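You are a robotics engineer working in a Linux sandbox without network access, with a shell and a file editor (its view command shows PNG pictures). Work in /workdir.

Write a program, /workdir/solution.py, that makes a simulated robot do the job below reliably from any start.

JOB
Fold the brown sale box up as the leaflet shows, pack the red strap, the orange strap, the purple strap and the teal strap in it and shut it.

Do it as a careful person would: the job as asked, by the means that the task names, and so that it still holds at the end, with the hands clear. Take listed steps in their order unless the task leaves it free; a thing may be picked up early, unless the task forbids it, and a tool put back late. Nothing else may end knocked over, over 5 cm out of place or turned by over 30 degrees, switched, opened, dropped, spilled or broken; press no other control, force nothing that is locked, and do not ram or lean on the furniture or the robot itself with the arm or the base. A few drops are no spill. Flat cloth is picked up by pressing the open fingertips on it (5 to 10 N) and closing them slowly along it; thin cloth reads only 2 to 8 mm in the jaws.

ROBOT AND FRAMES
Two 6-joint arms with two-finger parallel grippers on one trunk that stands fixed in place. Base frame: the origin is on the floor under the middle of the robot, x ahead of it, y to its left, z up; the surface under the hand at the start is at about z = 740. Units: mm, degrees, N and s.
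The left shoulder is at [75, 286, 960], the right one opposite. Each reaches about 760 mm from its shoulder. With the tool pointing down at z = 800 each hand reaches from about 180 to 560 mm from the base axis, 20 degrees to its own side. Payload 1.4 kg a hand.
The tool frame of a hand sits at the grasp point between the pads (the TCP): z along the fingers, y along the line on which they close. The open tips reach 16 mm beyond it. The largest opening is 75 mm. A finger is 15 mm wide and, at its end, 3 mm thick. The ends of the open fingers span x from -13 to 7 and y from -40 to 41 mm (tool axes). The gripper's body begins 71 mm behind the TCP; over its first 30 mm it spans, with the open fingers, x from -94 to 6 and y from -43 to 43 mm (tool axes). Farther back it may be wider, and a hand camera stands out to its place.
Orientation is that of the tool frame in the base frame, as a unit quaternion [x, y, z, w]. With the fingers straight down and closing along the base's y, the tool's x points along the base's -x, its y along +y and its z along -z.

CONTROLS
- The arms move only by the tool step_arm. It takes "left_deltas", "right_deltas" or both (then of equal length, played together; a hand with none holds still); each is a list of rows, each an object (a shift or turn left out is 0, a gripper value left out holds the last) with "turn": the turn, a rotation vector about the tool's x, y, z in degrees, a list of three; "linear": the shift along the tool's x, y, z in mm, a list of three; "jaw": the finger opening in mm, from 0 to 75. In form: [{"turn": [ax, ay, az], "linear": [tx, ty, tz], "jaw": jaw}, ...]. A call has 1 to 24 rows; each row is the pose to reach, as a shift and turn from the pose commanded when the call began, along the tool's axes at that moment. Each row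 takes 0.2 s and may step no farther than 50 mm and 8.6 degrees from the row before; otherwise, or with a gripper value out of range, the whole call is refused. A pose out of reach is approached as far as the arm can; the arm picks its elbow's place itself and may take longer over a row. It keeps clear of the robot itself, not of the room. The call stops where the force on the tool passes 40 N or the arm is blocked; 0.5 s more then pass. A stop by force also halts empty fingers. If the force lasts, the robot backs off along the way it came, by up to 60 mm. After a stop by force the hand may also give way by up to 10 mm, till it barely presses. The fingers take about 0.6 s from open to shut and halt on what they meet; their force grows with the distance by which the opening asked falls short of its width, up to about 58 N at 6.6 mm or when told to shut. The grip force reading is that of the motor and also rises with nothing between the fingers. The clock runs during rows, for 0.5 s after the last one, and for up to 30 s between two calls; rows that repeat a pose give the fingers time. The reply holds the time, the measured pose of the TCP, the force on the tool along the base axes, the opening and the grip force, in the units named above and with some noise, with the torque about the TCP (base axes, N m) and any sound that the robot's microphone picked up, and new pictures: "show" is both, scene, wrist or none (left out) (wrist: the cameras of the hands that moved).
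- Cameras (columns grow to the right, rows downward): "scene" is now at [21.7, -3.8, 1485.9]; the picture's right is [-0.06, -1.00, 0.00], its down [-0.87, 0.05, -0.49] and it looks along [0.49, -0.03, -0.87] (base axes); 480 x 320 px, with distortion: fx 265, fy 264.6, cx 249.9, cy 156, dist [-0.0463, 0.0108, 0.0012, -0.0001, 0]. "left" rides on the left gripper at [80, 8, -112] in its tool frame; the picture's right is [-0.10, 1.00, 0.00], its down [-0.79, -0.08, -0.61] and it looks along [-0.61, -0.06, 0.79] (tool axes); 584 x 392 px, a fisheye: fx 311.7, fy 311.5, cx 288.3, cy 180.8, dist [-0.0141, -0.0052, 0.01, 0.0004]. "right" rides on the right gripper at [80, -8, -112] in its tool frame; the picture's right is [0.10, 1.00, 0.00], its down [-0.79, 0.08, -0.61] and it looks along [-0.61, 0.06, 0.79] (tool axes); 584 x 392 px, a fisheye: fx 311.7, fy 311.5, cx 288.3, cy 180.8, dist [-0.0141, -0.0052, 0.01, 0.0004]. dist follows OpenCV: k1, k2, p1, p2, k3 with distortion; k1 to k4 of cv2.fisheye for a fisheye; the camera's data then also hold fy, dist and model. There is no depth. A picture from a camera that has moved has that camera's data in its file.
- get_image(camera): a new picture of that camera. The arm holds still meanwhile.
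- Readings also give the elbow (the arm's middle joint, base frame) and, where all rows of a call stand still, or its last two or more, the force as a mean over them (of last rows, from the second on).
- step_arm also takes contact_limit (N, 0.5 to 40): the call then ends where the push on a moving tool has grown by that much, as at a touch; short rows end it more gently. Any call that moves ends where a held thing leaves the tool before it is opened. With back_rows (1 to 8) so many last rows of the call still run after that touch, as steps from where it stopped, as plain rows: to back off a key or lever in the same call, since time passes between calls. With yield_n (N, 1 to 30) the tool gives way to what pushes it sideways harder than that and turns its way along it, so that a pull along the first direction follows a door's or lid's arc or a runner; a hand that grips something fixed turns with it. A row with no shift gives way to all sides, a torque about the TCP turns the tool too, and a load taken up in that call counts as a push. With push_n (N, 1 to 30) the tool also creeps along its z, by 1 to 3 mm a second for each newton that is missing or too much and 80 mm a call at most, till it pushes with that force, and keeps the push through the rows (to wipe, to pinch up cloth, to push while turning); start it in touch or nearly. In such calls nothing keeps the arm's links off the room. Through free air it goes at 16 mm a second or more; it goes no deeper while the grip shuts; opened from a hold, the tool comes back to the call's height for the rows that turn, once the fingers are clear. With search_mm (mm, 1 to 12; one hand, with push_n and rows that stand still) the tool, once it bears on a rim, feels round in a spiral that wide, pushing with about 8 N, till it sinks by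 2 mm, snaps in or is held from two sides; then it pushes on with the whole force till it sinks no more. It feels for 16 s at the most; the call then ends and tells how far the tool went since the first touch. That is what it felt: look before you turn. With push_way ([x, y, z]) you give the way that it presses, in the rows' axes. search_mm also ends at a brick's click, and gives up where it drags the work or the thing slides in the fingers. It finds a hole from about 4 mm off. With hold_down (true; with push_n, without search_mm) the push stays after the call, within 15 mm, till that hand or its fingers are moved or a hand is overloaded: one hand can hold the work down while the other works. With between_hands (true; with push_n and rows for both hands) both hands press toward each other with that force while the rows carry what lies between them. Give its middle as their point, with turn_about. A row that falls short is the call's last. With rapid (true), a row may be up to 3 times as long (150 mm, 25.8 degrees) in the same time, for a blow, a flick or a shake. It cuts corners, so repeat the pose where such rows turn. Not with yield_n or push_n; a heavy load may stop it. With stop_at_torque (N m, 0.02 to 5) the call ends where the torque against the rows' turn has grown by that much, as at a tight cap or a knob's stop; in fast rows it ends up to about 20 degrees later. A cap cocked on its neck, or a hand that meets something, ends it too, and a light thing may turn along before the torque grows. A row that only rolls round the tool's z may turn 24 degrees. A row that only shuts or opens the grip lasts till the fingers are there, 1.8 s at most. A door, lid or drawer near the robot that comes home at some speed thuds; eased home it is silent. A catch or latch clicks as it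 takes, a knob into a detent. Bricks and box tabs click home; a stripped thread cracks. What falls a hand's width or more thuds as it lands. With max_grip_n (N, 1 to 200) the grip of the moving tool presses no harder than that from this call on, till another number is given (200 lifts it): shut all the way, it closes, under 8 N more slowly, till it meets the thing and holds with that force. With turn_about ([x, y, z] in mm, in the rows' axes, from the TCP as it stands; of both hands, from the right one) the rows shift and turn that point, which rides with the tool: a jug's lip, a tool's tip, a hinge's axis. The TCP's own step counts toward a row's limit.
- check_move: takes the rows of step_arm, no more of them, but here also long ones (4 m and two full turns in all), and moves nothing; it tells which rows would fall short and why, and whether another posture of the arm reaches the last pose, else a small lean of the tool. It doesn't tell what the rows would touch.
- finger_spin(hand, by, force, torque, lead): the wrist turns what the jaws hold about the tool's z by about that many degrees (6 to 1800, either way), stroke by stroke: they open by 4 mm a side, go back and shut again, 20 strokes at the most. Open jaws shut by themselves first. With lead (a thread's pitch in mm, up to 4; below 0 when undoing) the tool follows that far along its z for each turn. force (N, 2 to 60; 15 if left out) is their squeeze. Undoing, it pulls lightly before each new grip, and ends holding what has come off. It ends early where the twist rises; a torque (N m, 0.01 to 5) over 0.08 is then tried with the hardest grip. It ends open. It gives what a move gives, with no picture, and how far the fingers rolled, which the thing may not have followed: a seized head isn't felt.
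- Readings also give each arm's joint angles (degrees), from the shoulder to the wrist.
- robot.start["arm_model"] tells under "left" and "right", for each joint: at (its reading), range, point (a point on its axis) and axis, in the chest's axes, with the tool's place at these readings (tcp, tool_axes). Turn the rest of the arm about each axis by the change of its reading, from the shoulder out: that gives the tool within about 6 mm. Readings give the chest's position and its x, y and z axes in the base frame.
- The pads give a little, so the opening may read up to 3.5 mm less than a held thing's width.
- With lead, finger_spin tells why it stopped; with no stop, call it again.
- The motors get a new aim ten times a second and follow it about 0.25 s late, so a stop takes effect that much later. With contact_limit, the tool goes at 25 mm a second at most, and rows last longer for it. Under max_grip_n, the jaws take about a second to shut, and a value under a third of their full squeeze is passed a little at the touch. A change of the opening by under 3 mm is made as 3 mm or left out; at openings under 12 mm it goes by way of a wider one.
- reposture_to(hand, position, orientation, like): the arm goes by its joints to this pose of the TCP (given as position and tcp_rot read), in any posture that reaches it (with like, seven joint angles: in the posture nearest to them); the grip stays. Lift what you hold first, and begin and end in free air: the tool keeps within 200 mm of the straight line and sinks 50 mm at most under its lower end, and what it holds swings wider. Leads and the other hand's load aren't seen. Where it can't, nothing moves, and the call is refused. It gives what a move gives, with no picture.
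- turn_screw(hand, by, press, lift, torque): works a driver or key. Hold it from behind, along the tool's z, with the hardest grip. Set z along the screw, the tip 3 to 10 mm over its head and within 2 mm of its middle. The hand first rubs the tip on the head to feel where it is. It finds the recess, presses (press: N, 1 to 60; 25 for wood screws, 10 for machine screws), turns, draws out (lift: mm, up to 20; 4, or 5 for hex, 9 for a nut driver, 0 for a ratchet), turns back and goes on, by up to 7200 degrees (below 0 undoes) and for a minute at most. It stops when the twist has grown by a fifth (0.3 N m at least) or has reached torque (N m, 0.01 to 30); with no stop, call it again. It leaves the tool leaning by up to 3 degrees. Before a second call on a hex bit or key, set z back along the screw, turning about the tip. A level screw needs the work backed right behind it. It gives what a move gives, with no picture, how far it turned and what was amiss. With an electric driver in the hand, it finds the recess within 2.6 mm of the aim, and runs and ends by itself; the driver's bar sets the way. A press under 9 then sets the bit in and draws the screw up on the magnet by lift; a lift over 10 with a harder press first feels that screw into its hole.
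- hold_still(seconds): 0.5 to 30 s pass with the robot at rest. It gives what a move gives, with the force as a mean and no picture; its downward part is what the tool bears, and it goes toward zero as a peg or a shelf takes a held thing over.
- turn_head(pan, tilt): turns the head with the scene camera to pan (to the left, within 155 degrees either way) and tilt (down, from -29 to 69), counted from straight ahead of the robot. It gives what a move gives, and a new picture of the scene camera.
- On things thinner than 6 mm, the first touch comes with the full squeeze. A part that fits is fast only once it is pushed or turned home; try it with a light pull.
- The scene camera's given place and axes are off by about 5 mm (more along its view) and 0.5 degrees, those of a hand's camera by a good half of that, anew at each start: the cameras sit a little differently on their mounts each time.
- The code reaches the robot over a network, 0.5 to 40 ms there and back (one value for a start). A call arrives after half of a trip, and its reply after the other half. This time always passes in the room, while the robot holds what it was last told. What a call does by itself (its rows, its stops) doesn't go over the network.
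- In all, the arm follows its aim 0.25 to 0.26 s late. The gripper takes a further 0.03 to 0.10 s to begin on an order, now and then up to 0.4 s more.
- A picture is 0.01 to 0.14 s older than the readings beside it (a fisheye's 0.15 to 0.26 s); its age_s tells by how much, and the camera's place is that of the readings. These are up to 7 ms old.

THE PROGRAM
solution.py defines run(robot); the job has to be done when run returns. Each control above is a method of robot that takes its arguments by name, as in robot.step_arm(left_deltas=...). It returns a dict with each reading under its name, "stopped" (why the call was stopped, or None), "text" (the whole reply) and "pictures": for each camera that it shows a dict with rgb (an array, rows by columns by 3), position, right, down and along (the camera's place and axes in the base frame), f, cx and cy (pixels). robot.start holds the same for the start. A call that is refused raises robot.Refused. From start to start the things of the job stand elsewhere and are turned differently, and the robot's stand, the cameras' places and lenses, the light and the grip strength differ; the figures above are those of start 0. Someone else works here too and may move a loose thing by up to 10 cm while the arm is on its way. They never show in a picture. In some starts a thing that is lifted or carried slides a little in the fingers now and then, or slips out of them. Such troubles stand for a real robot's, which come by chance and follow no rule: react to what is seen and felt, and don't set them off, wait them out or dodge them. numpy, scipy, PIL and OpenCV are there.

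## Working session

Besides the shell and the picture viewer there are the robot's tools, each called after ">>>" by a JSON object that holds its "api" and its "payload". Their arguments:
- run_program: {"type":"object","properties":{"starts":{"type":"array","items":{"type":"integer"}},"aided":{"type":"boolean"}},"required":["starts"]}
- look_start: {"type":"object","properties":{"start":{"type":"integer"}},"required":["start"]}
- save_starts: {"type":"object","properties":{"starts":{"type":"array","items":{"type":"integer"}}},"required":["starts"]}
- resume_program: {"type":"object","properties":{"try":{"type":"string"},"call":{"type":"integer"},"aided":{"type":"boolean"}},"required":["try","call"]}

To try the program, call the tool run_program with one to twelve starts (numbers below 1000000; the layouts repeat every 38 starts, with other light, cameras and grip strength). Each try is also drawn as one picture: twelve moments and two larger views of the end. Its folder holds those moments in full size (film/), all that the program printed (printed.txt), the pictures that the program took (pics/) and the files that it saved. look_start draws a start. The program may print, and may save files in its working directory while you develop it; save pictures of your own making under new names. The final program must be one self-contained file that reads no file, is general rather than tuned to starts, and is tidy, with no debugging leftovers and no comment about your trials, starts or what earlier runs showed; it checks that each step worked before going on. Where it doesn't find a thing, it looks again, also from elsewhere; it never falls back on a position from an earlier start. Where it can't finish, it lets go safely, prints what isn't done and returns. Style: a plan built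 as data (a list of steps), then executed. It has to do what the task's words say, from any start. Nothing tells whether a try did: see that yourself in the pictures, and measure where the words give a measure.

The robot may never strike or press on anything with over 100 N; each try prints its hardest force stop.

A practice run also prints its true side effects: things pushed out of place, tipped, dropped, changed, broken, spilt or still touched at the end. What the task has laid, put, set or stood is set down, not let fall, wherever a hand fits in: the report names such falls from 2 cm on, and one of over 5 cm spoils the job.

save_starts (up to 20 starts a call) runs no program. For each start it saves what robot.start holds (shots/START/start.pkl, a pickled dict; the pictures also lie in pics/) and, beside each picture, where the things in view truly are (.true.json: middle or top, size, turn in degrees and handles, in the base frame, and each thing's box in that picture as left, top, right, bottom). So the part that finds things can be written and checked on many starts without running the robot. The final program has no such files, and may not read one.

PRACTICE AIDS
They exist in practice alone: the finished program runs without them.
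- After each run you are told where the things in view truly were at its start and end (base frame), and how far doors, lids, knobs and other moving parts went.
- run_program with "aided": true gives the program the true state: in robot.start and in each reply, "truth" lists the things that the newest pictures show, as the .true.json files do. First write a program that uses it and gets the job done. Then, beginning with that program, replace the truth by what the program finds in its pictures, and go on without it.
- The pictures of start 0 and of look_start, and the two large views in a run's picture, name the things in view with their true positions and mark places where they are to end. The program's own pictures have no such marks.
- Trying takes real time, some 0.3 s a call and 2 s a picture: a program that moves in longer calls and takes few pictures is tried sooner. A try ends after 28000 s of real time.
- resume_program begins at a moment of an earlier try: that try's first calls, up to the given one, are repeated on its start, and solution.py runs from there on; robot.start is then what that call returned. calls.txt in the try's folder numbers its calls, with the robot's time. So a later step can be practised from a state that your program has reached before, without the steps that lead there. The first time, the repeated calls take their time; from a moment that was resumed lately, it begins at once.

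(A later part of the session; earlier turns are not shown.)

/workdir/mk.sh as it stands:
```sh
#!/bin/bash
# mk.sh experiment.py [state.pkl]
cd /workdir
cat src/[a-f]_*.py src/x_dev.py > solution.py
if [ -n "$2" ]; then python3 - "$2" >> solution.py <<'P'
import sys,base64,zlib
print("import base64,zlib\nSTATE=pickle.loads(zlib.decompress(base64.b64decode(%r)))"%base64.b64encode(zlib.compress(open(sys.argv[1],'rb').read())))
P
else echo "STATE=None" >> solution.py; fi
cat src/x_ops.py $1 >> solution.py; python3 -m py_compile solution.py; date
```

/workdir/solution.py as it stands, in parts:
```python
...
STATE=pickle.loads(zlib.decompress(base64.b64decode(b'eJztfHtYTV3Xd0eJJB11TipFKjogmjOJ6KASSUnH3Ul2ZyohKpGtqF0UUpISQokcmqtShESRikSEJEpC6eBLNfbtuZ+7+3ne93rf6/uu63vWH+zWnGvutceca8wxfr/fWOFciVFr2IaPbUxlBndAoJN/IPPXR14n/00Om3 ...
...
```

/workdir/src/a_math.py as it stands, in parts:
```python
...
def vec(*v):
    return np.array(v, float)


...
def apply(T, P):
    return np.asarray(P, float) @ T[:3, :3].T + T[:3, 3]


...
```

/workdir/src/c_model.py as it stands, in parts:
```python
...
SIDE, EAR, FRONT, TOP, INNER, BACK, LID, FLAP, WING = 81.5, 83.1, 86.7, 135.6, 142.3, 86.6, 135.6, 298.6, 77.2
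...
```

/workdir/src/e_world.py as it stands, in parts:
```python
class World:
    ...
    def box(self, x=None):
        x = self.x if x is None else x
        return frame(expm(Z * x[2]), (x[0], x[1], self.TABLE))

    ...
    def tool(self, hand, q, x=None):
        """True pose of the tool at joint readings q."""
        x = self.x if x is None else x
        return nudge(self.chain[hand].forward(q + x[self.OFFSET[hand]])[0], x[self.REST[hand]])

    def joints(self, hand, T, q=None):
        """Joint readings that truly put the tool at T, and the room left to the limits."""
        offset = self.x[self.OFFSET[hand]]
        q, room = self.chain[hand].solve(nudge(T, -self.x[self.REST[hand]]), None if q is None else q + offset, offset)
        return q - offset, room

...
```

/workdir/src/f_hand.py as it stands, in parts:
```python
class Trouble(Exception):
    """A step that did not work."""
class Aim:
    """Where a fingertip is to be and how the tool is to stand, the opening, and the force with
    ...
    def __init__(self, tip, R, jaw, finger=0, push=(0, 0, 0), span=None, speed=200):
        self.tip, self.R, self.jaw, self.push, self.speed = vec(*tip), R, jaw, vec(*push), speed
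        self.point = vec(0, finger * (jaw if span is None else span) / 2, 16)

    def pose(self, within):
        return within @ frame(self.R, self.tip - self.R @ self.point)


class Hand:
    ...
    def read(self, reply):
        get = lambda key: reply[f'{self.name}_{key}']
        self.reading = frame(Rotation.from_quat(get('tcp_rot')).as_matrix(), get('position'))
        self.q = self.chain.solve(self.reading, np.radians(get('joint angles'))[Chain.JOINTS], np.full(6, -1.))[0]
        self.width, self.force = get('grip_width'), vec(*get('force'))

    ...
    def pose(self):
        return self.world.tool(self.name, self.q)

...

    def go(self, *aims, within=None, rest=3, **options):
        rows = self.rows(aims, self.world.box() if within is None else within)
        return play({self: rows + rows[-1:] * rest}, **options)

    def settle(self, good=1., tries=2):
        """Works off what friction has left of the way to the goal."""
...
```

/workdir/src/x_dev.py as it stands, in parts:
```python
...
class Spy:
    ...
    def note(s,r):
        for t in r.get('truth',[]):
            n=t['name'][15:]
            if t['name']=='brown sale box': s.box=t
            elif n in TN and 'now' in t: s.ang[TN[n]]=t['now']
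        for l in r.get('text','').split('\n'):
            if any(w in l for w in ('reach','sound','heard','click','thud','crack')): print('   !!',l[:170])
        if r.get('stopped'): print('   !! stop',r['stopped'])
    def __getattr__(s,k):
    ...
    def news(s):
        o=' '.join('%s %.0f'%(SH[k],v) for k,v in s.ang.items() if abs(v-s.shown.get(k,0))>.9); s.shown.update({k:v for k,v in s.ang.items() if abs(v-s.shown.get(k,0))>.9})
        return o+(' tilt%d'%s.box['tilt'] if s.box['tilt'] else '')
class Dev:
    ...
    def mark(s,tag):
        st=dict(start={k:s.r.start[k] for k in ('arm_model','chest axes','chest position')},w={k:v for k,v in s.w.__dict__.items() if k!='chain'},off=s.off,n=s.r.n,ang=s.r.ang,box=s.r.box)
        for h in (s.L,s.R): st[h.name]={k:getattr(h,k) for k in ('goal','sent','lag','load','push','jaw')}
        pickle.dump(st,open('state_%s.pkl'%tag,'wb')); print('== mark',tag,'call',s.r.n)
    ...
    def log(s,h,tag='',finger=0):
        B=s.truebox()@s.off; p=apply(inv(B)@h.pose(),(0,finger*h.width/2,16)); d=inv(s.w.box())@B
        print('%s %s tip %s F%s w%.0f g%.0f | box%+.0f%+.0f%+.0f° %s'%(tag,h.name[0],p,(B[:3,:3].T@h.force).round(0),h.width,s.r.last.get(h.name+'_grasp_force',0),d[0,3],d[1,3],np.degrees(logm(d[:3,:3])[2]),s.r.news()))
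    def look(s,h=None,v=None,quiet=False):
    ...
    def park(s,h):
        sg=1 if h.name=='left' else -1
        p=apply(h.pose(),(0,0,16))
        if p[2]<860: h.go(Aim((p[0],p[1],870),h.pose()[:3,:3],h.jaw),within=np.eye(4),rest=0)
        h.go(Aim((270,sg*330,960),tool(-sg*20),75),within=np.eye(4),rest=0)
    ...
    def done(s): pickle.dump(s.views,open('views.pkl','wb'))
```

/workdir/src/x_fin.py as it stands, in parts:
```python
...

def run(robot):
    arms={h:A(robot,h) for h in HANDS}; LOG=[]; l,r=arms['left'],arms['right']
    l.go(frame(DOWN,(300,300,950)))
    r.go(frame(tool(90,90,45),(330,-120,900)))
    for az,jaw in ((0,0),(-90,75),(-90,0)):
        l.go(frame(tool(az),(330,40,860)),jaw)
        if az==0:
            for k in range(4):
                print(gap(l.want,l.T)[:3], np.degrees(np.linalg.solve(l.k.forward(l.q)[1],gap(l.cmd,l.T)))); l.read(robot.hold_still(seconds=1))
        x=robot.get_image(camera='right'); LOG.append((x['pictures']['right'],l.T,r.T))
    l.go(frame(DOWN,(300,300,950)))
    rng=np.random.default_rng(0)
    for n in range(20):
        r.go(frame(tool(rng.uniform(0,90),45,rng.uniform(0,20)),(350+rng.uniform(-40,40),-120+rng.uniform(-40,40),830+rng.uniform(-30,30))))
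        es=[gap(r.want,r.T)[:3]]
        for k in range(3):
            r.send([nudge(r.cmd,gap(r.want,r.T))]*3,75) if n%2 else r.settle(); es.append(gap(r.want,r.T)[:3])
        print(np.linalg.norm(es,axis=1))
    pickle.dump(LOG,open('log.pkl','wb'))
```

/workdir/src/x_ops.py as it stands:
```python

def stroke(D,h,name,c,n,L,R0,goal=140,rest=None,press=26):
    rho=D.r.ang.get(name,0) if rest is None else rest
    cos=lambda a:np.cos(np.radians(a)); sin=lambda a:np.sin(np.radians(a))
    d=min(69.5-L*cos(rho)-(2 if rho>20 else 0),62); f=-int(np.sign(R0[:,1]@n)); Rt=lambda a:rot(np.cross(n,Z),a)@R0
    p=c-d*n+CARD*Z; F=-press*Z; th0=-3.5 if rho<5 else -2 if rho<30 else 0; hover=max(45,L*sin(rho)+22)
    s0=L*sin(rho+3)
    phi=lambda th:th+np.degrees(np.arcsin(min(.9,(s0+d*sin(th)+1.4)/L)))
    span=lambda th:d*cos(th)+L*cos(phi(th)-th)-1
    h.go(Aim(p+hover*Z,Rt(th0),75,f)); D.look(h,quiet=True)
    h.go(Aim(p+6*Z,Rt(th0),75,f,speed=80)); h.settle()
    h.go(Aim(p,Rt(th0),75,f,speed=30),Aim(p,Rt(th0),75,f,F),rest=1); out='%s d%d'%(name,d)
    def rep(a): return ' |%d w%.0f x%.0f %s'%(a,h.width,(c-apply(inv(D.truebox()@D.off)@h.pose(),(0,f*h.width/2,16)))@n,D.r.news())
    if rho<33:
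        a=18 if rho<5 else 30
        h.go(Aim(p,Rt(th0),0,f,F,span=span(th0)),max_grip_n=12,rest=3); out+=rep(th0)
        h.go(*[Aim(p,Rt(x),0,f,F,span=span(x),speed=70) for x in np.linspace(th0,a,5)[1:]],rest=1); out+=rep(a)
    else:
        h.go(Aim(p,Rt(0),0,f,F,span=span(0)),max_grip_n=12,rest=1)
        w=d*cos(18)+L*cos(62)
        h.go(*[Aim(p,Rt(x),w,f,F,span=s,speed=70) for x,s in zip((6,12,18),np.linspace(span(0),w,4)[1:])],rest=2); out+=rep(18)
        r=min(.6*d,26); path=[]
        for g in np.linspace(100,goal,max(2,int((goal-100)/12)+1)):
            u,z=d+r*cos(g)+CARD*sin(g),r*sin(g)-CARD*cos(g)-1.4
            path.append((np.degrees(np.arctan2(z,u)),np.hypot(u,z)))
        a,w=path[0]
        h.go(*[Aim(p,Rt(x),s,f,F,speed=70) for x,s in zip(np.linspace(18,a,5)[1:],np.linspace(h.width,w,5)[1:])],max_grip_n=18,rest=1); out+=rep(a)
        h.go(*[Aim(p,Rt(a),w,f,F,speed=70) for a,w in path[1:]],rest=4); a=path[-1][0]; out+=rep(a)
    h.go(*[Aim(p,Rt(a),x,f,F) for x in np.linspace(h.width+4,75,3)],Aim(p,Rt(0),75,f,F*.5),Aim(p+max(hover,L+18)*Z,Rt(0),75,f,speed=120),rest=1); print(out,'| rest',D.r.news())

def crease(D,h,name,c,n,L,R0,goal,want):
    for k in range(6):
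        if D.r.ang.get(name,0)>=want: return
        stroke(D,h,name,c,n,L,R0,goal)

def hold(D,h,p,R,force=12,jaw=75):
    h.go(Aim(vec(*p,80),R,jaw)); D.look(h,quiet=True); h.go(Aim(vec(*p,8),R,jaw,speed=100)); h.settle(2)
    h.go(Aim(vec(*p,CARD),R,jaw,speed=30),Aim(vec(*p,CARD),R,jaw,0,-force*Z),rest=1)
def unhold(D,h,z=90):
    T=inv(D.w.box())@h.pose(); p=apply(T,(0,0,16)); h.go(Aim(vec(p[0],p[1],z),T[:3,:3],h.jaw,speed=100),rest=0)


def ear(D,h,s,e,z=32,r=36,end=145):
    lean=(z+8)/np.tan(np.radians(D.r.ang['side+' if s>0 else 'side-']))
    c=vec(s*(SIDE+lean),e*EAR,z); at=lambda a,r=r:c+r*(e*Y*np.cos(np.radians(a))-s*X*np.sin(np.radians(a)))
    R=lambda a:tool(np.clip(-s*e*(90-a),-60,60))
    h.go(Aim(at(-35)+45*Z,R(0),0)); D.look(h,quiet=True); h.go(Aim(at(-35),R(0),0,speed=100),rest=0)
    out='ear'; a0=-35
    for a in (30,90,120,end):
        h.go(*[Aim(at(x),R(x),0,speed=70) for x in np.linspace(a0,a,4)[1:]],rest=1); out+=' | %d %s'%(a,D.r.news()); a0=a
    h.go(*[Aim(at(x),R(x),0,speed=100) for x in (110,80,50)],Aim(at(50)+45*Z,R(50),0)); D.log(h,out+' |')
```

>>> {"api": "resume_program", "payload": {"try": "030_start1", "call": 123, "aided": true}}

```text
start 1: the program crashed; ended at 238 s after 28 calls; force stops 1, the hardest at 40 N; side effects: sale box inner is still touched; picture: runs/031_start1/film.png
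truly, at the start (base frame, mm): brown sale box middle [390.0, -96.0, 741.0], turned 1.0 degrees; red strap middle [642.0, 340.0, 750.0], turned 92.0 degrees; brown sale box inside top [390.0, -94.0, 743.0], turned 1.0 degrees; orange strap middle [520.0, 357.0, 750.0], turned -107.0 degrees; purple strap middle [430.0, -369.0, 750.0], turned 40.0 degrees; teal strap middle [517.0, -411.0, 750.0], turned 61.0 degrees; brown sale box left lid wing middle [289.0, 122.0, 741.0], turned to 0.0 degrees (shut 90.0, open 0.0); brown sale box lid middle [385.0, 121.0, 741.0], turned to 0.0 degrees (shut 90.0, open 0.0); brown sale box left back ear middle [282.0, 12.0, 741.0], turned to 0.0 degrees (shut 90.0, open 0.0); brown sale box back wall middle [387.0, 15.0, 741.0], turned to -0.0 degrees (shut 90.0, open 0.0); brown sale box left front ear middle [287.0, -211.0, 741.0], turned to -0.0 degrees (shut 90.0, open 0.0); brown sale box front wall middle [393.0, -207.0, 741.0], turned to -0.0 degrees (shut 90.0, open 0.0); brown sale box wall top middle [394.0, -235.0, 741.0], turned to -0.0 degrees (shut 90.0, open 0.0); brown sale box inner wall middle [395.0, -263.0, 741.0], turned to 0.0 degrees (shut 90.0, open 0.0); brown sale box lid flap middle [382.0, 222.0, 741.0], turned to 0.0 degrees (shut 90.0, open 0.0); brown sale box left side middle [284.0, -99.0, 741.0], turned to -0.0 degrees (shut 90.0, open 0.0)
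truly, at the end (base frame, mm): brown sale box middle [421.0, -49.0, 742.0], turned 9.0 degrees; red strap middle [642.0, 340.0, 750.0], turned 92.0 degrees; brown sale box inside top [421.0, -48.0, 743.0], turned 9.0 degrees; orange strap middle [520.0, 357.0, 750.0], turned -107.0 degrees; purple strap middle [430.0, -369.0, 750.0], turned 40.0 degrees; teal strap middle [517.0, -411.0, 750.0], turned 61.0 degrees; brown sale box wall top middle [443.0, -187.0, 741.0], turned to -0.0 degrees (shut 90.0, open 0.0); brown sale box front wall middle [439.0, -159.0, 741.0], turned to -0.0 degrees (shut 90.0, open 0.0); brown sale box inner wall middle [448.0, -214.0, 741.0], turned to 0.0 degrees (shut 90.0, open 0.0); brown sale box left front ear middle [352.0, -175.0, 765.0], turned to 1.4 degrees (shut 90.0, open 0.0); brown sale box right front ear middle [526.0, -146.0, 765.0], turned to 0.1 degrees (shut 90.0, open 0.0); brown sale box back wall middle [403.0, 61.0, 742.0], turned to -0.0 degrees (shut 90.0, open 0.0); brown sale box left back ear middle [315.0, 46.0, 765.0], turned to 0.1 degrees (shut 90.0, open 0.0); brown sale box right back ear middle [490.0, 74.0, 765.0], turned to 0.1 degrees (shut 90.0, open 0.0); brown sale box left side middle [333.0, -64.0, 765.0], turned to 71.5 degrees (shut 90.0, open 0.0); brown sale box right side middle [508.0, -35.0, 765.0], turned to 74.6 degrees (shut 90.0, open 0.0)
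truly, parts that move: brown sale box left lid wing turns from 90 (shut) to 0 (open) degrees: 0 at the start, 0 to 0 on the way, 0 at the end; brown sale box lid turns from 90 (shut) to 0 (open) degrees: 0 at the start, 0 to 0 on the way, 0 at the end; brown sale box left back ear turns from 90 (shut) to 0 (open) degrees: 0 at the start, -9.9 to 0.3 on the way, 0.1 at the end; brown sale box back wall turns from 90 (shut) to 0 (open) degrees: -0 at the start, -0 to 0.2 on the way, -0 at the end; brown sale box left front ear turns from 90 (shut) to 0 (open) degrees: -0 at the start, -9.9 to 2.6 on the way, 1.4 at the end; brown sale box front wall turns from 90 (shut) to 0 (open) degrees: -0 at the start, -0 to 0.2 on the way, -0 at the end; brown sale box wall top turns from 90 (shut) to 0 (open) degrees: -0 at the start, -0 to -0 on the way, -0 at the end; brown sale box inner wall turns from 90 (shut) to 0 (open) degrees: 0 at the start, 0 to 0 on the way, 0 at the end
   !! left hand out of reach, approached as far as the arm can: row 1 (row 1: the arm would meet the other arm; short by 20.0 mm and 0.0 degrees)
   !! left hand out of reach, approached as far as the arm can: row 1 (row 1: the arm would meet the other arm; short by 15.0 mm and 1.0 degrees)
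   !! right hand out of reach, approached as far as the arm can: row 1 (row 1: the arm would meet the other arm; short by 35.0 mm and 5.0 degrees)
  look right 0.70 box [389.5 -85.4] 0.6 err [-8.5 -2.5] 0.4 S- 74 S+ 75
   !! right hand out of reach, approached as far as the arm can: row 1 (row 1: the arm would meet the other arm; short by 20.0 mm and 3.0 degrees)
   !! right hand out of reach, approached as far as the arm can: row 1 (row 1: the arm would meet the other arm; short by 15.0 mm and 2.0 degrees)
   !! right hand out of reach, approached as far as the arm can: row 1 (row 1: the arm would meet the other arm; short by 14.0 mm and 5.0 degrees)
   !! right hand out of reach, approached as far as the arm can: row 1 (row 1: the arm would meet the other arm; short by 10.0 mm and 7.0 degrees)
   !! right hand out of reach, approached as far as the arm can: row 1 (row 1: the arm would meet the other arm; short by 9.0 mm and 7.0 degrees)
   !! right hand out of reach, approached as far as the arm can: row 1 (row 1: the arm would meet the other arm; short by 10.0 mm and 8.0 degrees)
ear | 30  | 90  | 120  | 145  | r tip [-66.2 -21.7  72.9] F[ 0. -1. -1.] w0 g0 | box+0+0+0° 
ear | 30 FE- 3 | 90 FE- 2 S- 72 | 120  | 145  | r tip [-121.  -127.2   81.2] F[-1.  1. -2.] w0 g0 | box+40+40+8° 
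== mark fe call 145
Traceback (most recent call last):
  File "solution.py", line 649, in run
    for s in (1,-1): ear(D,L,s,1)
                     ~~~^^^^^^^^^
  File "solution.py", line 638, in ear
    h.go(Aim(at(-35)+45*Z,R(0),0)); D.look(h,quiet=True); h.go(Aim(at(-35),R(0),0,speed=100),rest=0)
    ~~~~^^^^^^^^^^^^^^^^^^^^^^^^^^
  File "solution.py", line 475, in go
    rows = self.rows(aims, self.world.box() if within is None else within)
  File "solution.py", line 466, in rows
    raise Trouble(f'the {self.name} hand does not reach that far')
<run_path>.Trouble: the left hand does not reach that far
```

View /workdir/runs/031_start1/film.png

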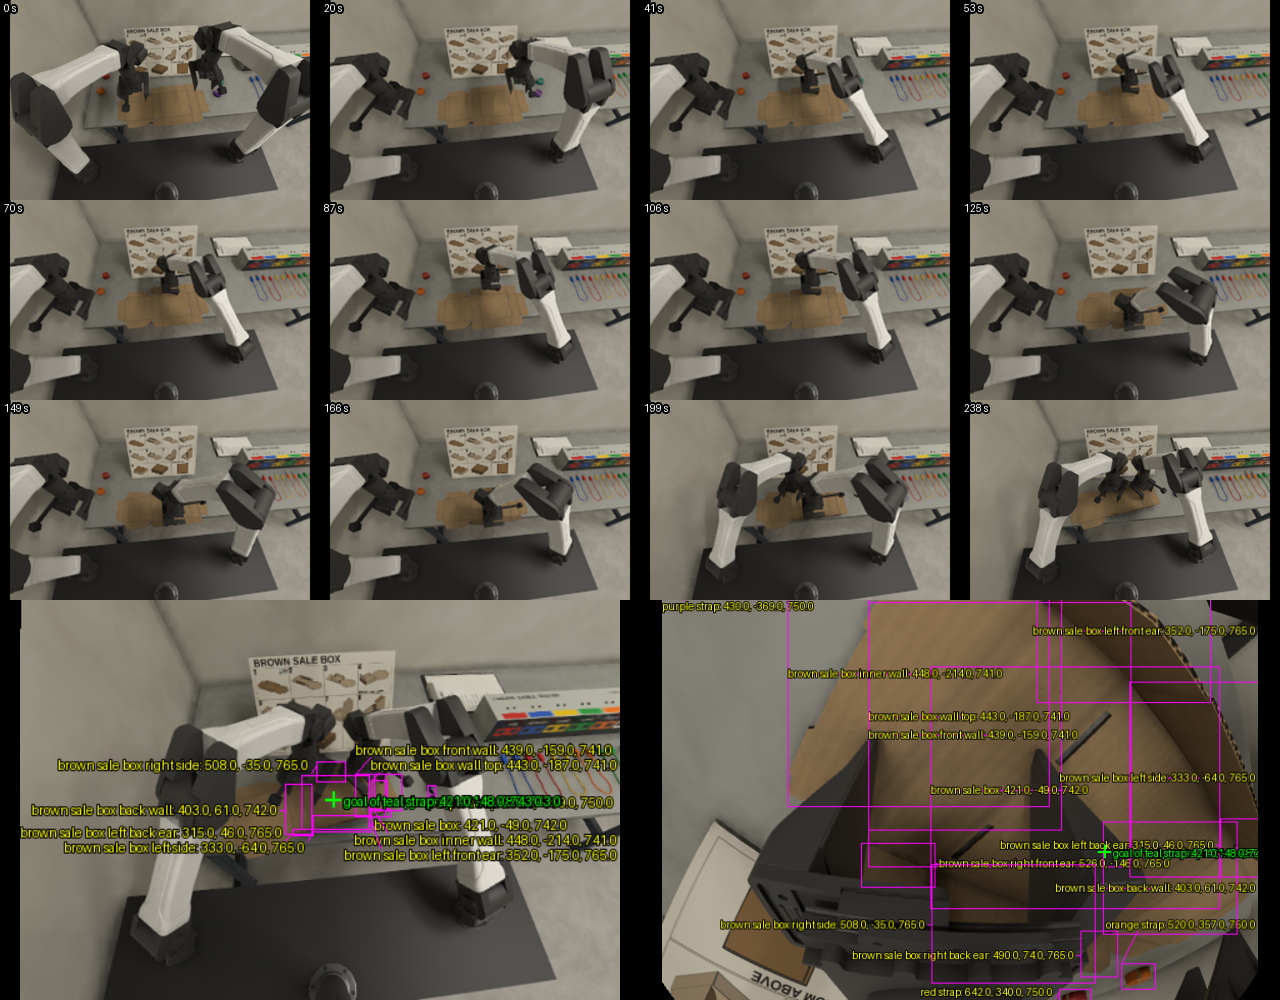

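```bash
cd /workdir && python3 - <<'E'
s=open('src/x_dev.py').read()
s=s.replace("""        if r.get('stopped'): print('   !! stop',r['stopped'])""","""        if r.get('stopped'): print('   !! stop',r['stopped'][:110])
        if 'out of reach' in r.get('text',''):
            s.bad=getattr(s,'bad',0)+1
            if s.bad>1: raise Trouble('blocked')""")
s=s.replace("print('   !!',l[:170])","print('   !!',l.replace('out of reach, approached as far as the arm can','OOR')[:130])")
s+='''
def run(robot):
    D=Dev(robot,STATE)
    try: go(D,D.L,D.R)
    except Trouble as t: print('TROUBLE',t)
    D.done()
'''
open('src/x_dev.py','w').write(s)
E
cat > e.py <<'E'
def go(D,L,R):
    D.park(R)
    hold(D,L,(0,150),tool(-30))
    for s in (1,-1): ear(D,R,s,-1)
    unhold(D,L); D.mark('fe'); D.park(L)
    hold(D,R,(0,-150),tool(30))
    for s in (1,-1): ear(D,L,s,1)
    unhold(D,R); D.mark('be')
E
./mk.sh e.py runs/030_start1/state_side-.pkl
```

```text
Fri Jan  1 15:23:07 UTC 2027
```

>>> {"api": "resume_program", "payload": {"try": "030_start1", "call": 123, "aided": true}}

```text
start 1: the program ran to its end; ended at 257 s after 33 calls; force stops 0; side effects: sale box front is still touched; sale box inner is still touched; picture: runs/032_start1/film.png
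truly, at the start (base frame, mm): brown sale box middle [390.0, -96.0, 741.0], turned 1.0 degrees; red strap middle [642.0, 340.0, 750.0], turned 92.0 degrees; brown sale box inside top [390.0, -94.0, 743.0], turned 1.0 degrees; orange strap middle [520.0, 357.0, 750.0], turned -107.0 degrees; purple strap middle [430.0, -369.0, 750.0], turned 40.0 degrees; teal strap middle [517.0, -411.0, 750.0], turned 61.0 degrees; brown sale box left lid wing middle [289.0, 122.0, 741.0], turned to 0.0 degrees (shut 90.0, open 0.0); brown sale box lid middle [385.0, 121.0, 741.0], turned to 0.0 degrees (shut 90.0, open 0.0); brown sale box left back ear middle [282.0, 12.0, 741.0], turned to 0.0 degrees (shut 90.0, open 0.0); brown sale box back wall middle [387.0, 15.0, 741.0], turned to -0.0 degrees (shut 90.0, open 0.0); brown sale box left front ear middle [287.0, -211.0, 741.0], turned to -0.0 degrees (shut 90.0, open 0.0); brown sale box front wall middle [393.0, -207.0, 741.0], turned to -0.0 degrees (shut 90.0, open 0.0); brown sale box wall top middle [394.0, -235.0, 741.0], turned to -0.0 degrees (shut 90.0, open 0.0); brown sale box inner wall middle [395.0, -263.0, 741.0], turned to 0.0 degrees (shut 90.0, open 0.0); brown sale box lid flap middle [382.0, 222.0, 741.0], turned to 0.0 degrees (shut 90.0, open 0.0); brown sale box left side middle [284.0, -99.0, 741.0], turned to -0.0 degrees (shut 90.0, open 0.0)
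truly, at the end (base frame, mm): brown sale box middle [381.0, -88.0, 742.0], turned 1.0 degrees; red strap middle [642.0, 340.0, 750.0], turned 92.0 degrees; brown sale box inside top [381.0, -87.0, 743.0], turned 1.0 degrees; orange strap middle [520.0, 357.0, 750.0], turned -107.0 degrees; purple strap middle [430.0, -369.0, 750.0], turned 40.0 degrees; teal strap middle [517.0, -411.0, 750.0], turned 61.0 degrees; brown sale box wall top middle [382.0, -227.0, 741.0], turned to -0.0 degrees (shut 90.0, open 0.0); brown sale box inner wall middle [382.0, -255.0, 741.0], turned to 0.0 degrees (shut 90.0, open 0.0); brown sale box front wall middle [382.0, -200.0, 741.0], turned to -0.0 degrees (shut 90.0, open 0.0); brown sale box right front ear middle [446.0, -179.0, 774.0], turned to 73.1 degrees (shut 90.0, open 0.0); brown sale box left front ear middle [316.0, -180.0, 775.0], turned to 75.2 degrees (shut 90.0, open 0.0); brown sale box right side middle [471.0, -87.0, 765.0], turned to 68.9 degrees (shut 90.0, open 0.0); brown sale box left side middle [289.0, -89.0, 764.0], turned to 67.0 degrees (shut 90.0, open 0.0); brown sale box back wall middle [379.0, 23.0, 742.0], turned to -0.0 degrees (shut 90.0, open 0.0); brown sale box lid flap middle [377.0, 230.0, 742.0], turned to 0.0 degrees (shut 90.0, open 0.0); brown sale box right back ear middle [470.0, 23.0, 764.0], turned to 0.1 degrees (shut 90.0, open 0.0)
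truly, parts that move: brown sale box left lid wing turns from 90 (shut) to 0 (open) degrees: 0 at the start, 0 to 0 on the way, 0 at the end; brown sale box lid turns from 90 (shut) to 0 (open) degrees: 0 at the start, 0 to 0 on the way, 0 at the end; brown sale box left back ear turns from 90 (shut) to 0 (open) degrees: 0 at the start, 0 to 0.1 on the way, 0.1 at the end; brown sale box back wall turns from 90 (shut) to 0 (open) degrees: -0 at the start, -0 to 0.4 on the way, -0 at the end; brown sale box left front ear turns from 90 (shut) to 0 (open) degrees: -0 at the start, -0 to 145.5 on the way, 75.2 at the end; brown sale box front wall turns from 90 (shut) to 0 (open) degrees: -0 at the start, -0 to -0 on the way, -0 at the end; brown sale box wall top turns from 90 (shut) to 0 (open) degrees: -0 at the start, -0 to -0 on the way, -0 at the end; brown sale box inner wall turns from 90 (shut) to 0 (open) degrees: 0 at the start, 0 to 0 on the way, 0 at the end
ear | 30 S- 74 FE+ 20 S+ 75 | 90 FE+ 90 S+ 83 | 120 FE+ 121 S+ 80 | 145 FE+ 143 S+ 72 | r tip [  65.7 -108.6   74.8] F[ 1. -0. -1.] w0 g0 | box+0+0+0° FE+ 73
ear | 30 FE- 21 S- 86 | 90 FE- 95 | 120 FE- 126 S- 81 | 145 FE- 146 S- 68 | r tip [ -62.9 -108.2   75.7] F[ 1.  1. -1.] w0 g0 | box+0+0+0° FE- 75
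== mark fe call 148
TROUBLE the left hand does not reach that far
```

```bash
cd /workdir && python3 - <<'E'
s=open('src/f_hand.py').read()
s=s.replace("        self.point = vec(0, finger * (jaw if span is None else span) / 2, 16)","        self.point = vec(1.2 - np.clip(35 * R[2, 0], -5.2, 5.2), finger * (jaw if span is None else span) / 2, 16)")
s=s.replace("    def go(self,","""    def room(self, aims, within=None):
        \"\"\"Degrees that the joints have to spare at the worst of these aims.\"\"\"
        within, q, least = self.world.box() if within is None else within, None, np.inf
        for aim in aims:
            q, room = self.world.joints(self.name, aim.pose(within), q)
            least = min(least, room)
        return least

    def go(self,""")
open('src/f_hand.py','w').write(s)
s=open('src/x_ops.py').read()
s=s[:s.index('def ear(')]+'''
def outward(D,h,p):
    d=D.w.box()[:3,:3].T@(apply(D.w.box(),p)-h.chain.points[0]); return np.degrees(np.arctan2(d[1],d[0]))
def ear(D,h,s,e,z=32,r=36,end=155):
    lean=(z+8)/np.tan(np.radians(D.r.ang['side+' if s>0 else 'side-']))
    c=vec(s*(SIDE+lean),e*EAR,z); at=lambda a,r=r:c+r*(e*Y*np.cos(np.radians(a))-s*X*np.sin(np.radians(a)))
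    for tilt in (0,8,16,24,32):
        R=lambda a:tool(np.clip(-s*e*(90-a),-60,60),outward(D,h,c),tilt)
        if h.room([Aim(at(-35)+45*Z,R(0),0),Aim(at(end),R(end),0)])>5: break
    h.go(Aim(at(-35)+45*Z,R(0),0)); D.look(h,quiet=True); h.go(Aim(at(-35),R(0),0,speed=100),rest=0)
    out='ear t%d'%tilt; a0=-35
    for a in (90,end):
        h.go(*[Aim(at(x),R(x),0,speed=70) for x in np.linspace(a0,a,7)[1:]],rest=1); out+=' | %d %s'%(a,D.r.news()); a0=a
    h.go(*[Aim(at(x),R(x),0,speed=100) for x in (120,90,55)],Aim(at(55)+45*Z,R(55),0)); D.log(h,out+' |')
'''
open('src/x_ops.py','w').write(s)
E
cat > e.py <<'E'
def go(D,L,R):
    D.park(L)
    hold(D,R,(0,-150),tool(30))
    for s in (1,-1): ear(D,L,s,1)
    unhold(D,R); D.park(L); D.mark('be')
    stroke(D,R,'inner',vec(0,-INNER,0),-Y,46.2,tool(0),rest=0)
    stroke(D,R,'inner',vec(0,-INNER,0),-Y,46.2,tool(0),rest=D.r.ang['inner']+D.r.ang['top'])
    D.mark('in'); D.park(R); D.look()
E
./mk.sh e.py runs/032_start1/state_fe.pkl
```

```text
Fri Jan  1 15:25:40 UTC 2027
```

>>> {"api": "resume_program", "payload": {"try": "032_start1", "call": 148, "aided": true}}

```text
start 1: the program ran to its end; ended at 322 s after 43 calls; force stops 0; side effects: none; picture: runs/033_start1/film.png
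truly, at the start (base frame, mm): brown sale box middle [390.0, -96.0, 741.0], turned 1.0 degrees; red strap middle [642.0, 340.0, 750.0], turned 92.0 degrees; brown sale box inside top [390.0, -94.0, 743.0], turned 1.0 degrees; orange strap middle [520.0, 357.0, 750.0], turned -107.0 degrees; purple strap middle [430.0, -369.0, 750.0], turned 40.0 degrees; teal strap middle [517.0, -411.0, 750.0], turned 61.0 degrees; brown sale box left lid wing middle [289.0, 122.0, 741.0], turned to 0.0 degrees (shut 90.0, open 0.0); brown sale box lid middle [385.0, 121.0, 741.0], turned to 0.0 degrees (shut 90.0, open 0.0); brown sale box left back ear middle [282.0, 12.0, 741.0], turned to 0.0 degrees (shut 90.0, open 0.0); brown sale box back wall middle [387.0, 15.0, 741.0], turned to -0.0 degrees (shut 90.0, open 0.0); brown sale box left front ear middle [287.0, -211.0, 741.0], turned to -0.0 degrees (shut 90.0, open 0.0); brown sale box front wall middle [393.0, -207.0, 741.0], turned to -0.0 degrees (shut 90.0, open 0.0); brown sale box wall top middle [394.0, -235.0, 741.0], turned to -0.0 degrees (shut 90.0, open 0.0); brown sale box inner wall middle [395.0, -263.0, 741.0], turned to 0.0 degrees (shut 90.0, open 0.0); brown sale box lid flap middle [382.0, 222.0, 741.0], turned to 0.0 degrees (shut 90.0, open 0.0); brown sale box left side middle [284.0, -99.0, 741.0], turned to -0.0 degrees (shut 90.0, open 0.0)
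truly, at the end (base frame, mm): brown sale box middle [383.0, -91.0, 742.0], turned 0.0 degrees; red strap middle [642.0, 340.0, 750.0], turned 92.0 degrees; brown sale box inside top [383.0, -89.0, 743.0], turned 0.0 degrees; orange strap middle [520.0, 357.0, 750.0], turned -107.0 degrees; purple strap middle [430.0, -369.0, 750.0], turned 40.0 degrees; teal strap middle [517.0, -411.0, 750.0], turned 61.0 degrees; brown sale box left front ear middle [315.0, -181.0, 776.0], turned to 74.9 degrees (shut 90.0, open 0.0); brown sale box inner wall middle [382.0, -257.0, 742.0], turned to -0.3 degrees (shut 90.0, open 0.0); brown sale box lid flap middle [384.0, 228.0, 742.0], turned to 0.0 degrees (shut 90.0, open 0.0); brown sale box wall top middle [382.0, -230.0, 742.0], turned to 0.5 degrees (shut 90.0, open 0.0); brown sale box front wall middle [382.0, -202.0, 742.0], turned to -0.0 degrees (shut 90.0, open 0.0); brown sale box left lid wing middle [288.0, 130.0, 742.0], turned to 0.0 degrees (shut 90.0, open 0.0); brown sale box right front ear middle [448.0, -183.0, 775.0], turned to 73.1 degrees (shut 90.0, open 0.0); brown sale box left side middle [290.0, -90.0, 763.0], turned to 62.9 degrees (shut 90.0, open 0.0); brown sale box lid middle [384.0, 127.0, 741.0], turned to 0.0 degrees (shut 90.0, open 0.0); brown sale box right lid wing middle [480.0, 129.0, 742.0], turned to 0.0 degrees (shut 90.0, open 0.0)
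truly, parts that move: brown sale box left lid wing turns from 90 (shut) to 0 (open) degrees: 0 at the start, 0 to 0 on the way, 0 at the end; brown sale box lid turns from 90 (shut) to 0 (open) degrees: 0 at the start, 0 to 0 on the way, 0 at the end; brown sale box left back ear turns from 90 (shut) to 0 (open) degrees: 0 at the start, 0 to 159 on the way, 82.8 at the end; brown sale box back wall turns from 90 (shut) to 0 (open) degrees: -0 at the start, -0.1 to 0.4 on the way, -0.1 at the end; brown sale box left front ear turns from 90 (shut) to 0 (open) degrees: -0 at the start, -0 to 145.5 on the way, 74.9 at the end; brown sale box front wall turns from 90 (shut) to 0 (open) degrees: -0 at the start, -0.1 to -0 on the way, -0 at the end; brown sale box wall top turns from 90 (shut) to 0 (open) degrees: -0 at the start, -0 to 13.7 on the way, 0.5 at the end; brown sale box inner wall turns from 90 (shut) to 0 (open) degrees: 0 at the start, -0.3 to 14 on the way, -0.3 at the end
ear t16 | 90 FE- 75 S- 67 FE+ 73 S+ 85 BE+ 83 | 155 S+ 58 BE+ 159 | l tip [77.  97.9 75.8] F[-0.  0. -1.] w0 g46 | box+0+0-0° S+ 60 BE+ 81
ear t0 | 90 BE- 93 S- 87 | 155 BE- 159 S- 63 | l tip [-65.5 102.3  75.3] F[-1.  0. -2.] w0 g46 | box+0+0+0° BE- 83
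== mark be call 170
inner d23 |-3 w68 x21  |18 w66 x25 T 14 I 14 FE+ 102 S+ 63 | rest T 1 I -0 FE+ 73
inner d23 |-3 w67 x21  |18 w60 x20 T 13 I 13 FE+ 93 S+ 66 | rest T 0 I -0 FE+ 73
== mark in call 188
  look None 0.99 box [390.  -90.9] 0.0 err [-7.  -0.1] -0.0
```

```bash
cd /workdir && python3 - <<'E'
s=open('src/x_ops.py').read()
s=s.replace("goal=140,rest=None,press=26)","goal=140,rest=None,press=26,roll=None)").replace("a=18 if rho<5 else 30","a=roll or (18 if rho<5 else 30)")
s=s[:s.index('def ear(')]+'''
cos=lambda a:np.cos(np.radians(a)); sin=lambda a:np.sin(np.radians(a))
def ear(D,h,s,e,z=31,r=33,end=158):
    lean=45/np.tan(np.radians(D.r.ang['side+' if s>0 else 'side-']))
    def aim(a,up=0,speed=70,slack=0):
        x=SIDE+np.interp(a,(20,110),(lean+6,0))-r*sin(a)-np.interp(a,(60,120),(0,4.5)); y=e*(EAR+r*cos(a)+np.interp(a,(0,60),(0,8)))
        w=np.clip((SIDE+np.interp(a,(90,130),(lean+5,2))-x+slack)/abs(R[0,1]),0,75)
        return Aim((s*x,y,z+up),R,w,-s*int(np.sign(R[0,1])),speed=speed)
    for tilt,az in [(t,a) for t in (0,8,16,24,32) for a in (80,70,60)]:
        R=tool(e*az,outward(D,h,vec(s*SIDE,e*EAR,0)),tilt)
        if h.room([aim(-30,45),aim(end),aim(90)])>5: break
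    h.go(aim(-30,45,200)); D.look(h,quiet=True); h.go(aim(-30,0,100),rest=0)
    out='ear t%d az%d'%(tilt,az); a0=-30
    for a in (90,125,end):
        h.go(*[aim(x) for x in np.linspace(a0,a,int((a-a0)/12)+2)[1:]],rest=2,max_grip_n=15); out+=' | %d w%.0f %s'%(a,h.width,D.r.news()); a0=a
    h.go(aim(135,slack=6),aim(110,slack=8),aim(85),aim(60),aim(60,45,150)); D.log(h,out+' |')
def front(D,h):
    def aim(y,z,t,w=0,speed=70): return Aim((0,y,z),tool(0,90,t),w,1,speed=speed)
    h.go(aim(-212,50,40,speed=200)); D.look(h,quiet=True); h.go(aim(-208,8,45)); h.settle(); h.go(aim(-200,3,45),aim(-182,3,45),rest=0); D.log(h,'in',1)
    for A in ((8,15,25),(40,55,70),(85,95,105)):
        h.go(*[aim(-FRONT-np.interp(a,(0,30),(92,85))*cos(a),1.4+87*sin(a),np.interp(a,(30,105),(45,25))) for a in A],rest=1); D.log(h,'arc',1)
    for A in ((45,30,15,5),(-10,-25),(-40,-55),(-68,-80)):
        aims=[]
        for a in A:
            y=-FRONT+4+36*cos(a); t=np.interp(a,(-30,50),(0,22))
            aims.append(aim(y,51+36*sin(a),t,(y+FRONT+np.interp(a,(-30,0),(1.5,6)))/cos(t)))
        h.go(*aims,rest=2,max_grip_n=25); D.log(h,'top%d'%a,1)
    h.go(Aim((0,-83.3,14),tool(0),0,0),rest=4,max_grip_n=30); D.log(h,'pinch',1)
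    h.go(Aim((0,-83.3,14),tool(0),40,0),rest=3); D.log(h,'open',1)
    h.go(Aim((0,-83.3,90),tool(0),40,0)); D.log(h,'up',1)
'''
open('src/x_ops.py','w').write(s)
E
cat > e.py <<'E'
def go(D,L,R):
    D.park(R)
    hold(D,L,(0,150),tool(-30))
    for s in (1,-1): ear(D,R,s,-1)
    unhold(D,L); D.mark('fe'); D.park(L)
    hold(D,R,(0,-150),tool(30))
    for s in (1,-1): ear(D,L,s,1)
    unhold(D,R); D.park(L); D.mark('be')
    for roll in (25,32,32):
        rho=D.r.ang['inner']+D.r.ang['top']
        if rho<16: stroke(D,R,'inner',vec(-15,-INNER+3,0),-Y,49.3,tool(0),rest=rho,roll=roll)
    D.mark('in'); D.park(R); D.look()
E
./mk.sh e.py runs/030_start1/state_side-.pkl
```

```text
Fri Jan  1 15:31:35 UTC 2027
```

>>> {"api": "resume_program", "payload": {"try": "030_start1", "call": 123, "aided": true}}

```text
start 1: the program ran to its end; ended at 326 s after 77 calls; force stops 0; side effects: none; picture: runs/034_start1/film.png
truly, at the start (base frame, mm): brown sale box middle [390.0, -96.0, 741.0], turned 1.0 degrees; red strap middle [642.0, 340.0, 750.0], turned 92.0 degrees; brown sale box inside top [390.0, -94.0, 743.0], turned 1.0 degrees; orange strap middle [520.0, 357.0, 750.0], turned -107.0 degrees; purple strap middle [430.0, -369.0, 750.0], turned 40.0 degrees; teal strap middle [517.0, -411.0, 750.0], turned 61.0 degrees; brown sale box left lid wing middle [289.0, 122.0, 741.0], turned to 0.0 degrees (shut 90.0, open 0.0); brown sale box lid middle [385.0, 121.0, 741.0], turned to 0.0 degrees (shut 90.0, open 0.0); brown sale box left back ear middle [282.0, 12.0, 741.0], turned to 0.0 degrees (shut 90.0, open 0.0); brown sale box back wall middle [387.0, 15.0, 741.0], turned to -0.0 degrees (shut 90.0, open 0.0); brown sale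 box left front ear middle [287.0, -211.0, 741.0], turned to -0.0 degrees (shut 90.0, open 0.0); brown sale box front wall middle [393.0, -207.0, 741.0], turned to -0.0 degrees (shut 90.0, open 0.0); brown sale box wall top middle [394.0, -235.0, 741.0], turned to -0.0 degrees (shut 90.0, open 0.0); brown sale box inner wall middle [395.0, -263.0, 741.0], turned to 0.0 degrees (shut 90.0, open 0.0); brown sale box lid flap middle [382.0, 222.0, 741.0], turned to 0.0 degrees (shut 90.0, open 0.0); brown sale box left side middle [284.0, -99.0, 741.0], turned to -0.0 degrees (shut 90.0, open 0.0)
truly, at the end (base frame, mm): brown sale box middle [390.0, -99.0, 742.0], turned 2.0 degrees; red strap middle [642.0, 340.0, 750.0], turned 92.0 degrees; brown sale box inside top [390.0, -98.0, 743.0], turned 2.0 degrees; orange strap middle [520.0, 357.0, 750.0], turned -107.0 degrees; purple strap middle [430.0, -369.0, 750.0], turned 40.0 degrees; teal strap middle [517.0, -411.0, 750.0], turned 61.0 degrees; brown sale box left front ear middle [310.0, -215.0, 766.0], turned to 6.2 degrees (shut 90.0, open 0.0); brown sale box inner wall middle [397.0, -266.0, 742.0], turned to 0.2 degrees (shut 90.0, open 0.0); brown sale box lid flap middle [377.0, 219.0, 742.0], turned to 0.0 degrees (shut 90.0, open 0.0); brown sale box wall top middle [396.0, -238.0, 742.0], turned to 0.5 degrees (shut 90.0, open 0.0); brown sale box front wall middle [395.0, -211.0, 742.0], turned to -0.0 degrees (shut 90.0, open 0.0); brown sale box left side middle [302.0, -103.0, 765.0], turned to 74.5 degrees (shut 90.0, open 0.0); brown sale box right front ear middle [456.0, -193.0, 772.0], turned to 63.4 degrees (shut 90.0, open 0.0); brown sale box left lid wing middle [285.0, 117.0, 742.0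], turned to 0.0 degrees (shut 90.0, open 0.0); brown sale box lid middle [381.0, 118.0, 741.0], turned to 0.0 degrees (shut 90.0, open 0.0); brown sale box right lid wing middle [477.0, 125.0, 742.0], turned to 0.0 degrees (shut 90.0, open 0.0)
truly, parts that move: brown sale box left lid wing turns from 90 (shut) to 0 (open) degrees: 0 at the start, 0 to 0 on the way, 0 at the end; brown sale box lid turns from 90 (shut) to 0 (open) degrees: 0 at the start, -0.1 to 2 on the way, 0 at the end; brown sale box left back ear turns from 90 (shut) to 0 (open) degrees: 0 at the start, 0 to 31.3 on the way, 13 at the end; brown sale box back wall turns from 90 (shut) to 0 (open) degrees: -0 at the start, -2.6 to 0.9 on the way, -0 at the end; brown sale box left front ear turns from 90 (shut) to 0 (open) degrees: -0 at the start, -0 to 19 on the way, 6.2 at the end; brown sale box front wall turns from 90 (shut) to 0 (open) degrees: -0 at the start, -4 to 0.6 on the way, -0 at the end; brown sale box wall top turns from 90 (shut) to 0 (open) degrees: -0 at the start, -0 to 1.7 on the way, 0.5 at the end; brown sale box inner wall turns from 90 (shut) to 0 (open) degrees: 0 at the start, -0.2 to 1.5 on the way, 0.2 at the end
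ear t0 az80 | 90 w50 F -4 T 2 I 1 S- 74 FE+ 28 S+ 101 tilt1 | 125 w37 FE+ 36 S+ 98 tilt1 | 158 w19 F -0 FE+ 135 S+ 87 | r tip [  82.4 -107.7   74.2] F[-1.  0. -2.] w36 g0 | box+0+1-1° FE+ 68 S+ 76
ear t0 az80 | 90 w49 FE- 19 F -4 S- 105 tilt1 | 125 w36 FE- 9 F -1 S- 106 | 158 w20 FE- 8 T 1 S- 102 | r tip [ -89.3 -109.1   76.3] F[ 1. -0. -2.] w38 g0 | box+6+0+2° FE- 6 F -0 S- 75
== mark fe call 146
ear t0 az70 | 90 w52 I -0 S+ 90 BE+ 75 | 125 w38 S+ 81 BE+ 111 | 158 w20 S+ 84 BE+ 145 | l tip [ 85.7 101.5  76. ] F[-1.  0. -2.] w37 g0 | box+0+0-0° S+ 74 BE+ 73
ear t0 az60 | 90 w55 L 2 BE- 30 B -3 F 1 S- 98 tilt1 | 125 w41 L 1 BE- 31 B -1 S- 96 | 158 w23 BE- 28 B -0 S- 94 | l tip [-80.3 113.4  76.8] F[-0. -0. -1.] w41 g0 | box+1-1+0° BE- 13 S- 75
== mark be call 170
inner d20 |-3 w68 x18  |25 w16 x14 I 1 FE+ 66 S+ 76 | rest 
inner d20 |-3 w68 x19  |32 w31 x16 FE+ 66 | rest 
inner d20 |-3 w73 x19  |32 w33 x18 FE+ 63 | rest 
== mark in call 197
  look None 0.99 box [398.4 -99.1] 2.5 err [-8.4  0.5] -0.5 L 0
```

```bash
cd /workdir && python3 - <<'E'
s=open('src/x_ops.py').read()
a=s.index('def ear('); b=s.index('def front(')
s=s[:a]+'''def ear(D,h,s,e,z=28,r=46,end=158):
    lean=42/np.tan(np.radians(D.r.ang['side+' if s>0 else 'side-']))
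    def aim(a,up=0,speed=70,slack=0):
        off=np.interp(a,(100,145),(lean,1)); x=SIDE+off-r*sin(a)+np.interp(a,(45,90,135),(5.5,2,-1.4)); y=e*(EAR+r*cos(a)+1.4*sin(a))
        w=np.clip((SIDE+off+np.interp(a,(90,120),(7,1.5))-x+slack)/abs(R[0,1]),0,75)
        return Aim(vec(s*x,y,z+up)-5.3*R[:,0],R,w,-s*int(np.sign(R[0,1])),speed=speed)
    for tilt,az in [(t,a) for t in (0,8,16,24,32) for a in (80,70,60)]:
        R=tool(e*az,outward(D,h,vec(s*SIDE,e*EAR,0)),tilt)
        if h.room([aim(-20,45),aim(end),aim(90)])>5: break
    h.go(aim(-20,45,200)); D.look(h,quiet=True); h.go(aim(-20,0,100),rest=0)
    out='ear t%d az%d'%(tilt,az); a0=-20
    for a in (30,60,90,125,end):
        h.go(*[aim(x) for x in np.linspace(a0,a,int((a-a0)/12)+2)[1:]],rest=2,max_grip_n=15); out+=' | %d w%.0f %s'%(a,h.width,D.r.news()); a0=a
    h.go(aim(135,slack=4),aim(110,slack=4),aim(85),aim(60),aim(60,45,150)); D.log(h,out+' |')
'''+s[b:]
s=s.replace("th0=-3.5 if rho<5 else","th0=-6.5 if rho<5 else")
s=s.replace("""        h.go(Aim(p,Rt(th0),0,f,F,span=span(th0)),max_grip_n=12,rest=3); out+=rep(th0)
""","""        h.go(Aim(p,Rt(th0),0,f,F,span=span(th0)),max_grip_n=12,rest=2); out+=rep(th0)
        if rho<5:
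            h.go(*[Aim(p,Rt(x),0,f,F,span=span(x)) for x in np.linspace(th0,0,6)[1:]],rest=0); th0=0; out+=rep(0)
""")
open('src/x_ops.py','w').write(s)
E
sed -i 's/for roll in (25,32,32)/for roll in (26,32,32)/' e.py; ./mk.sh e.py runs/030_start1/state_side-.pkl
```

```text
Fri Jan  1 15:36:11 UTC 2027
```

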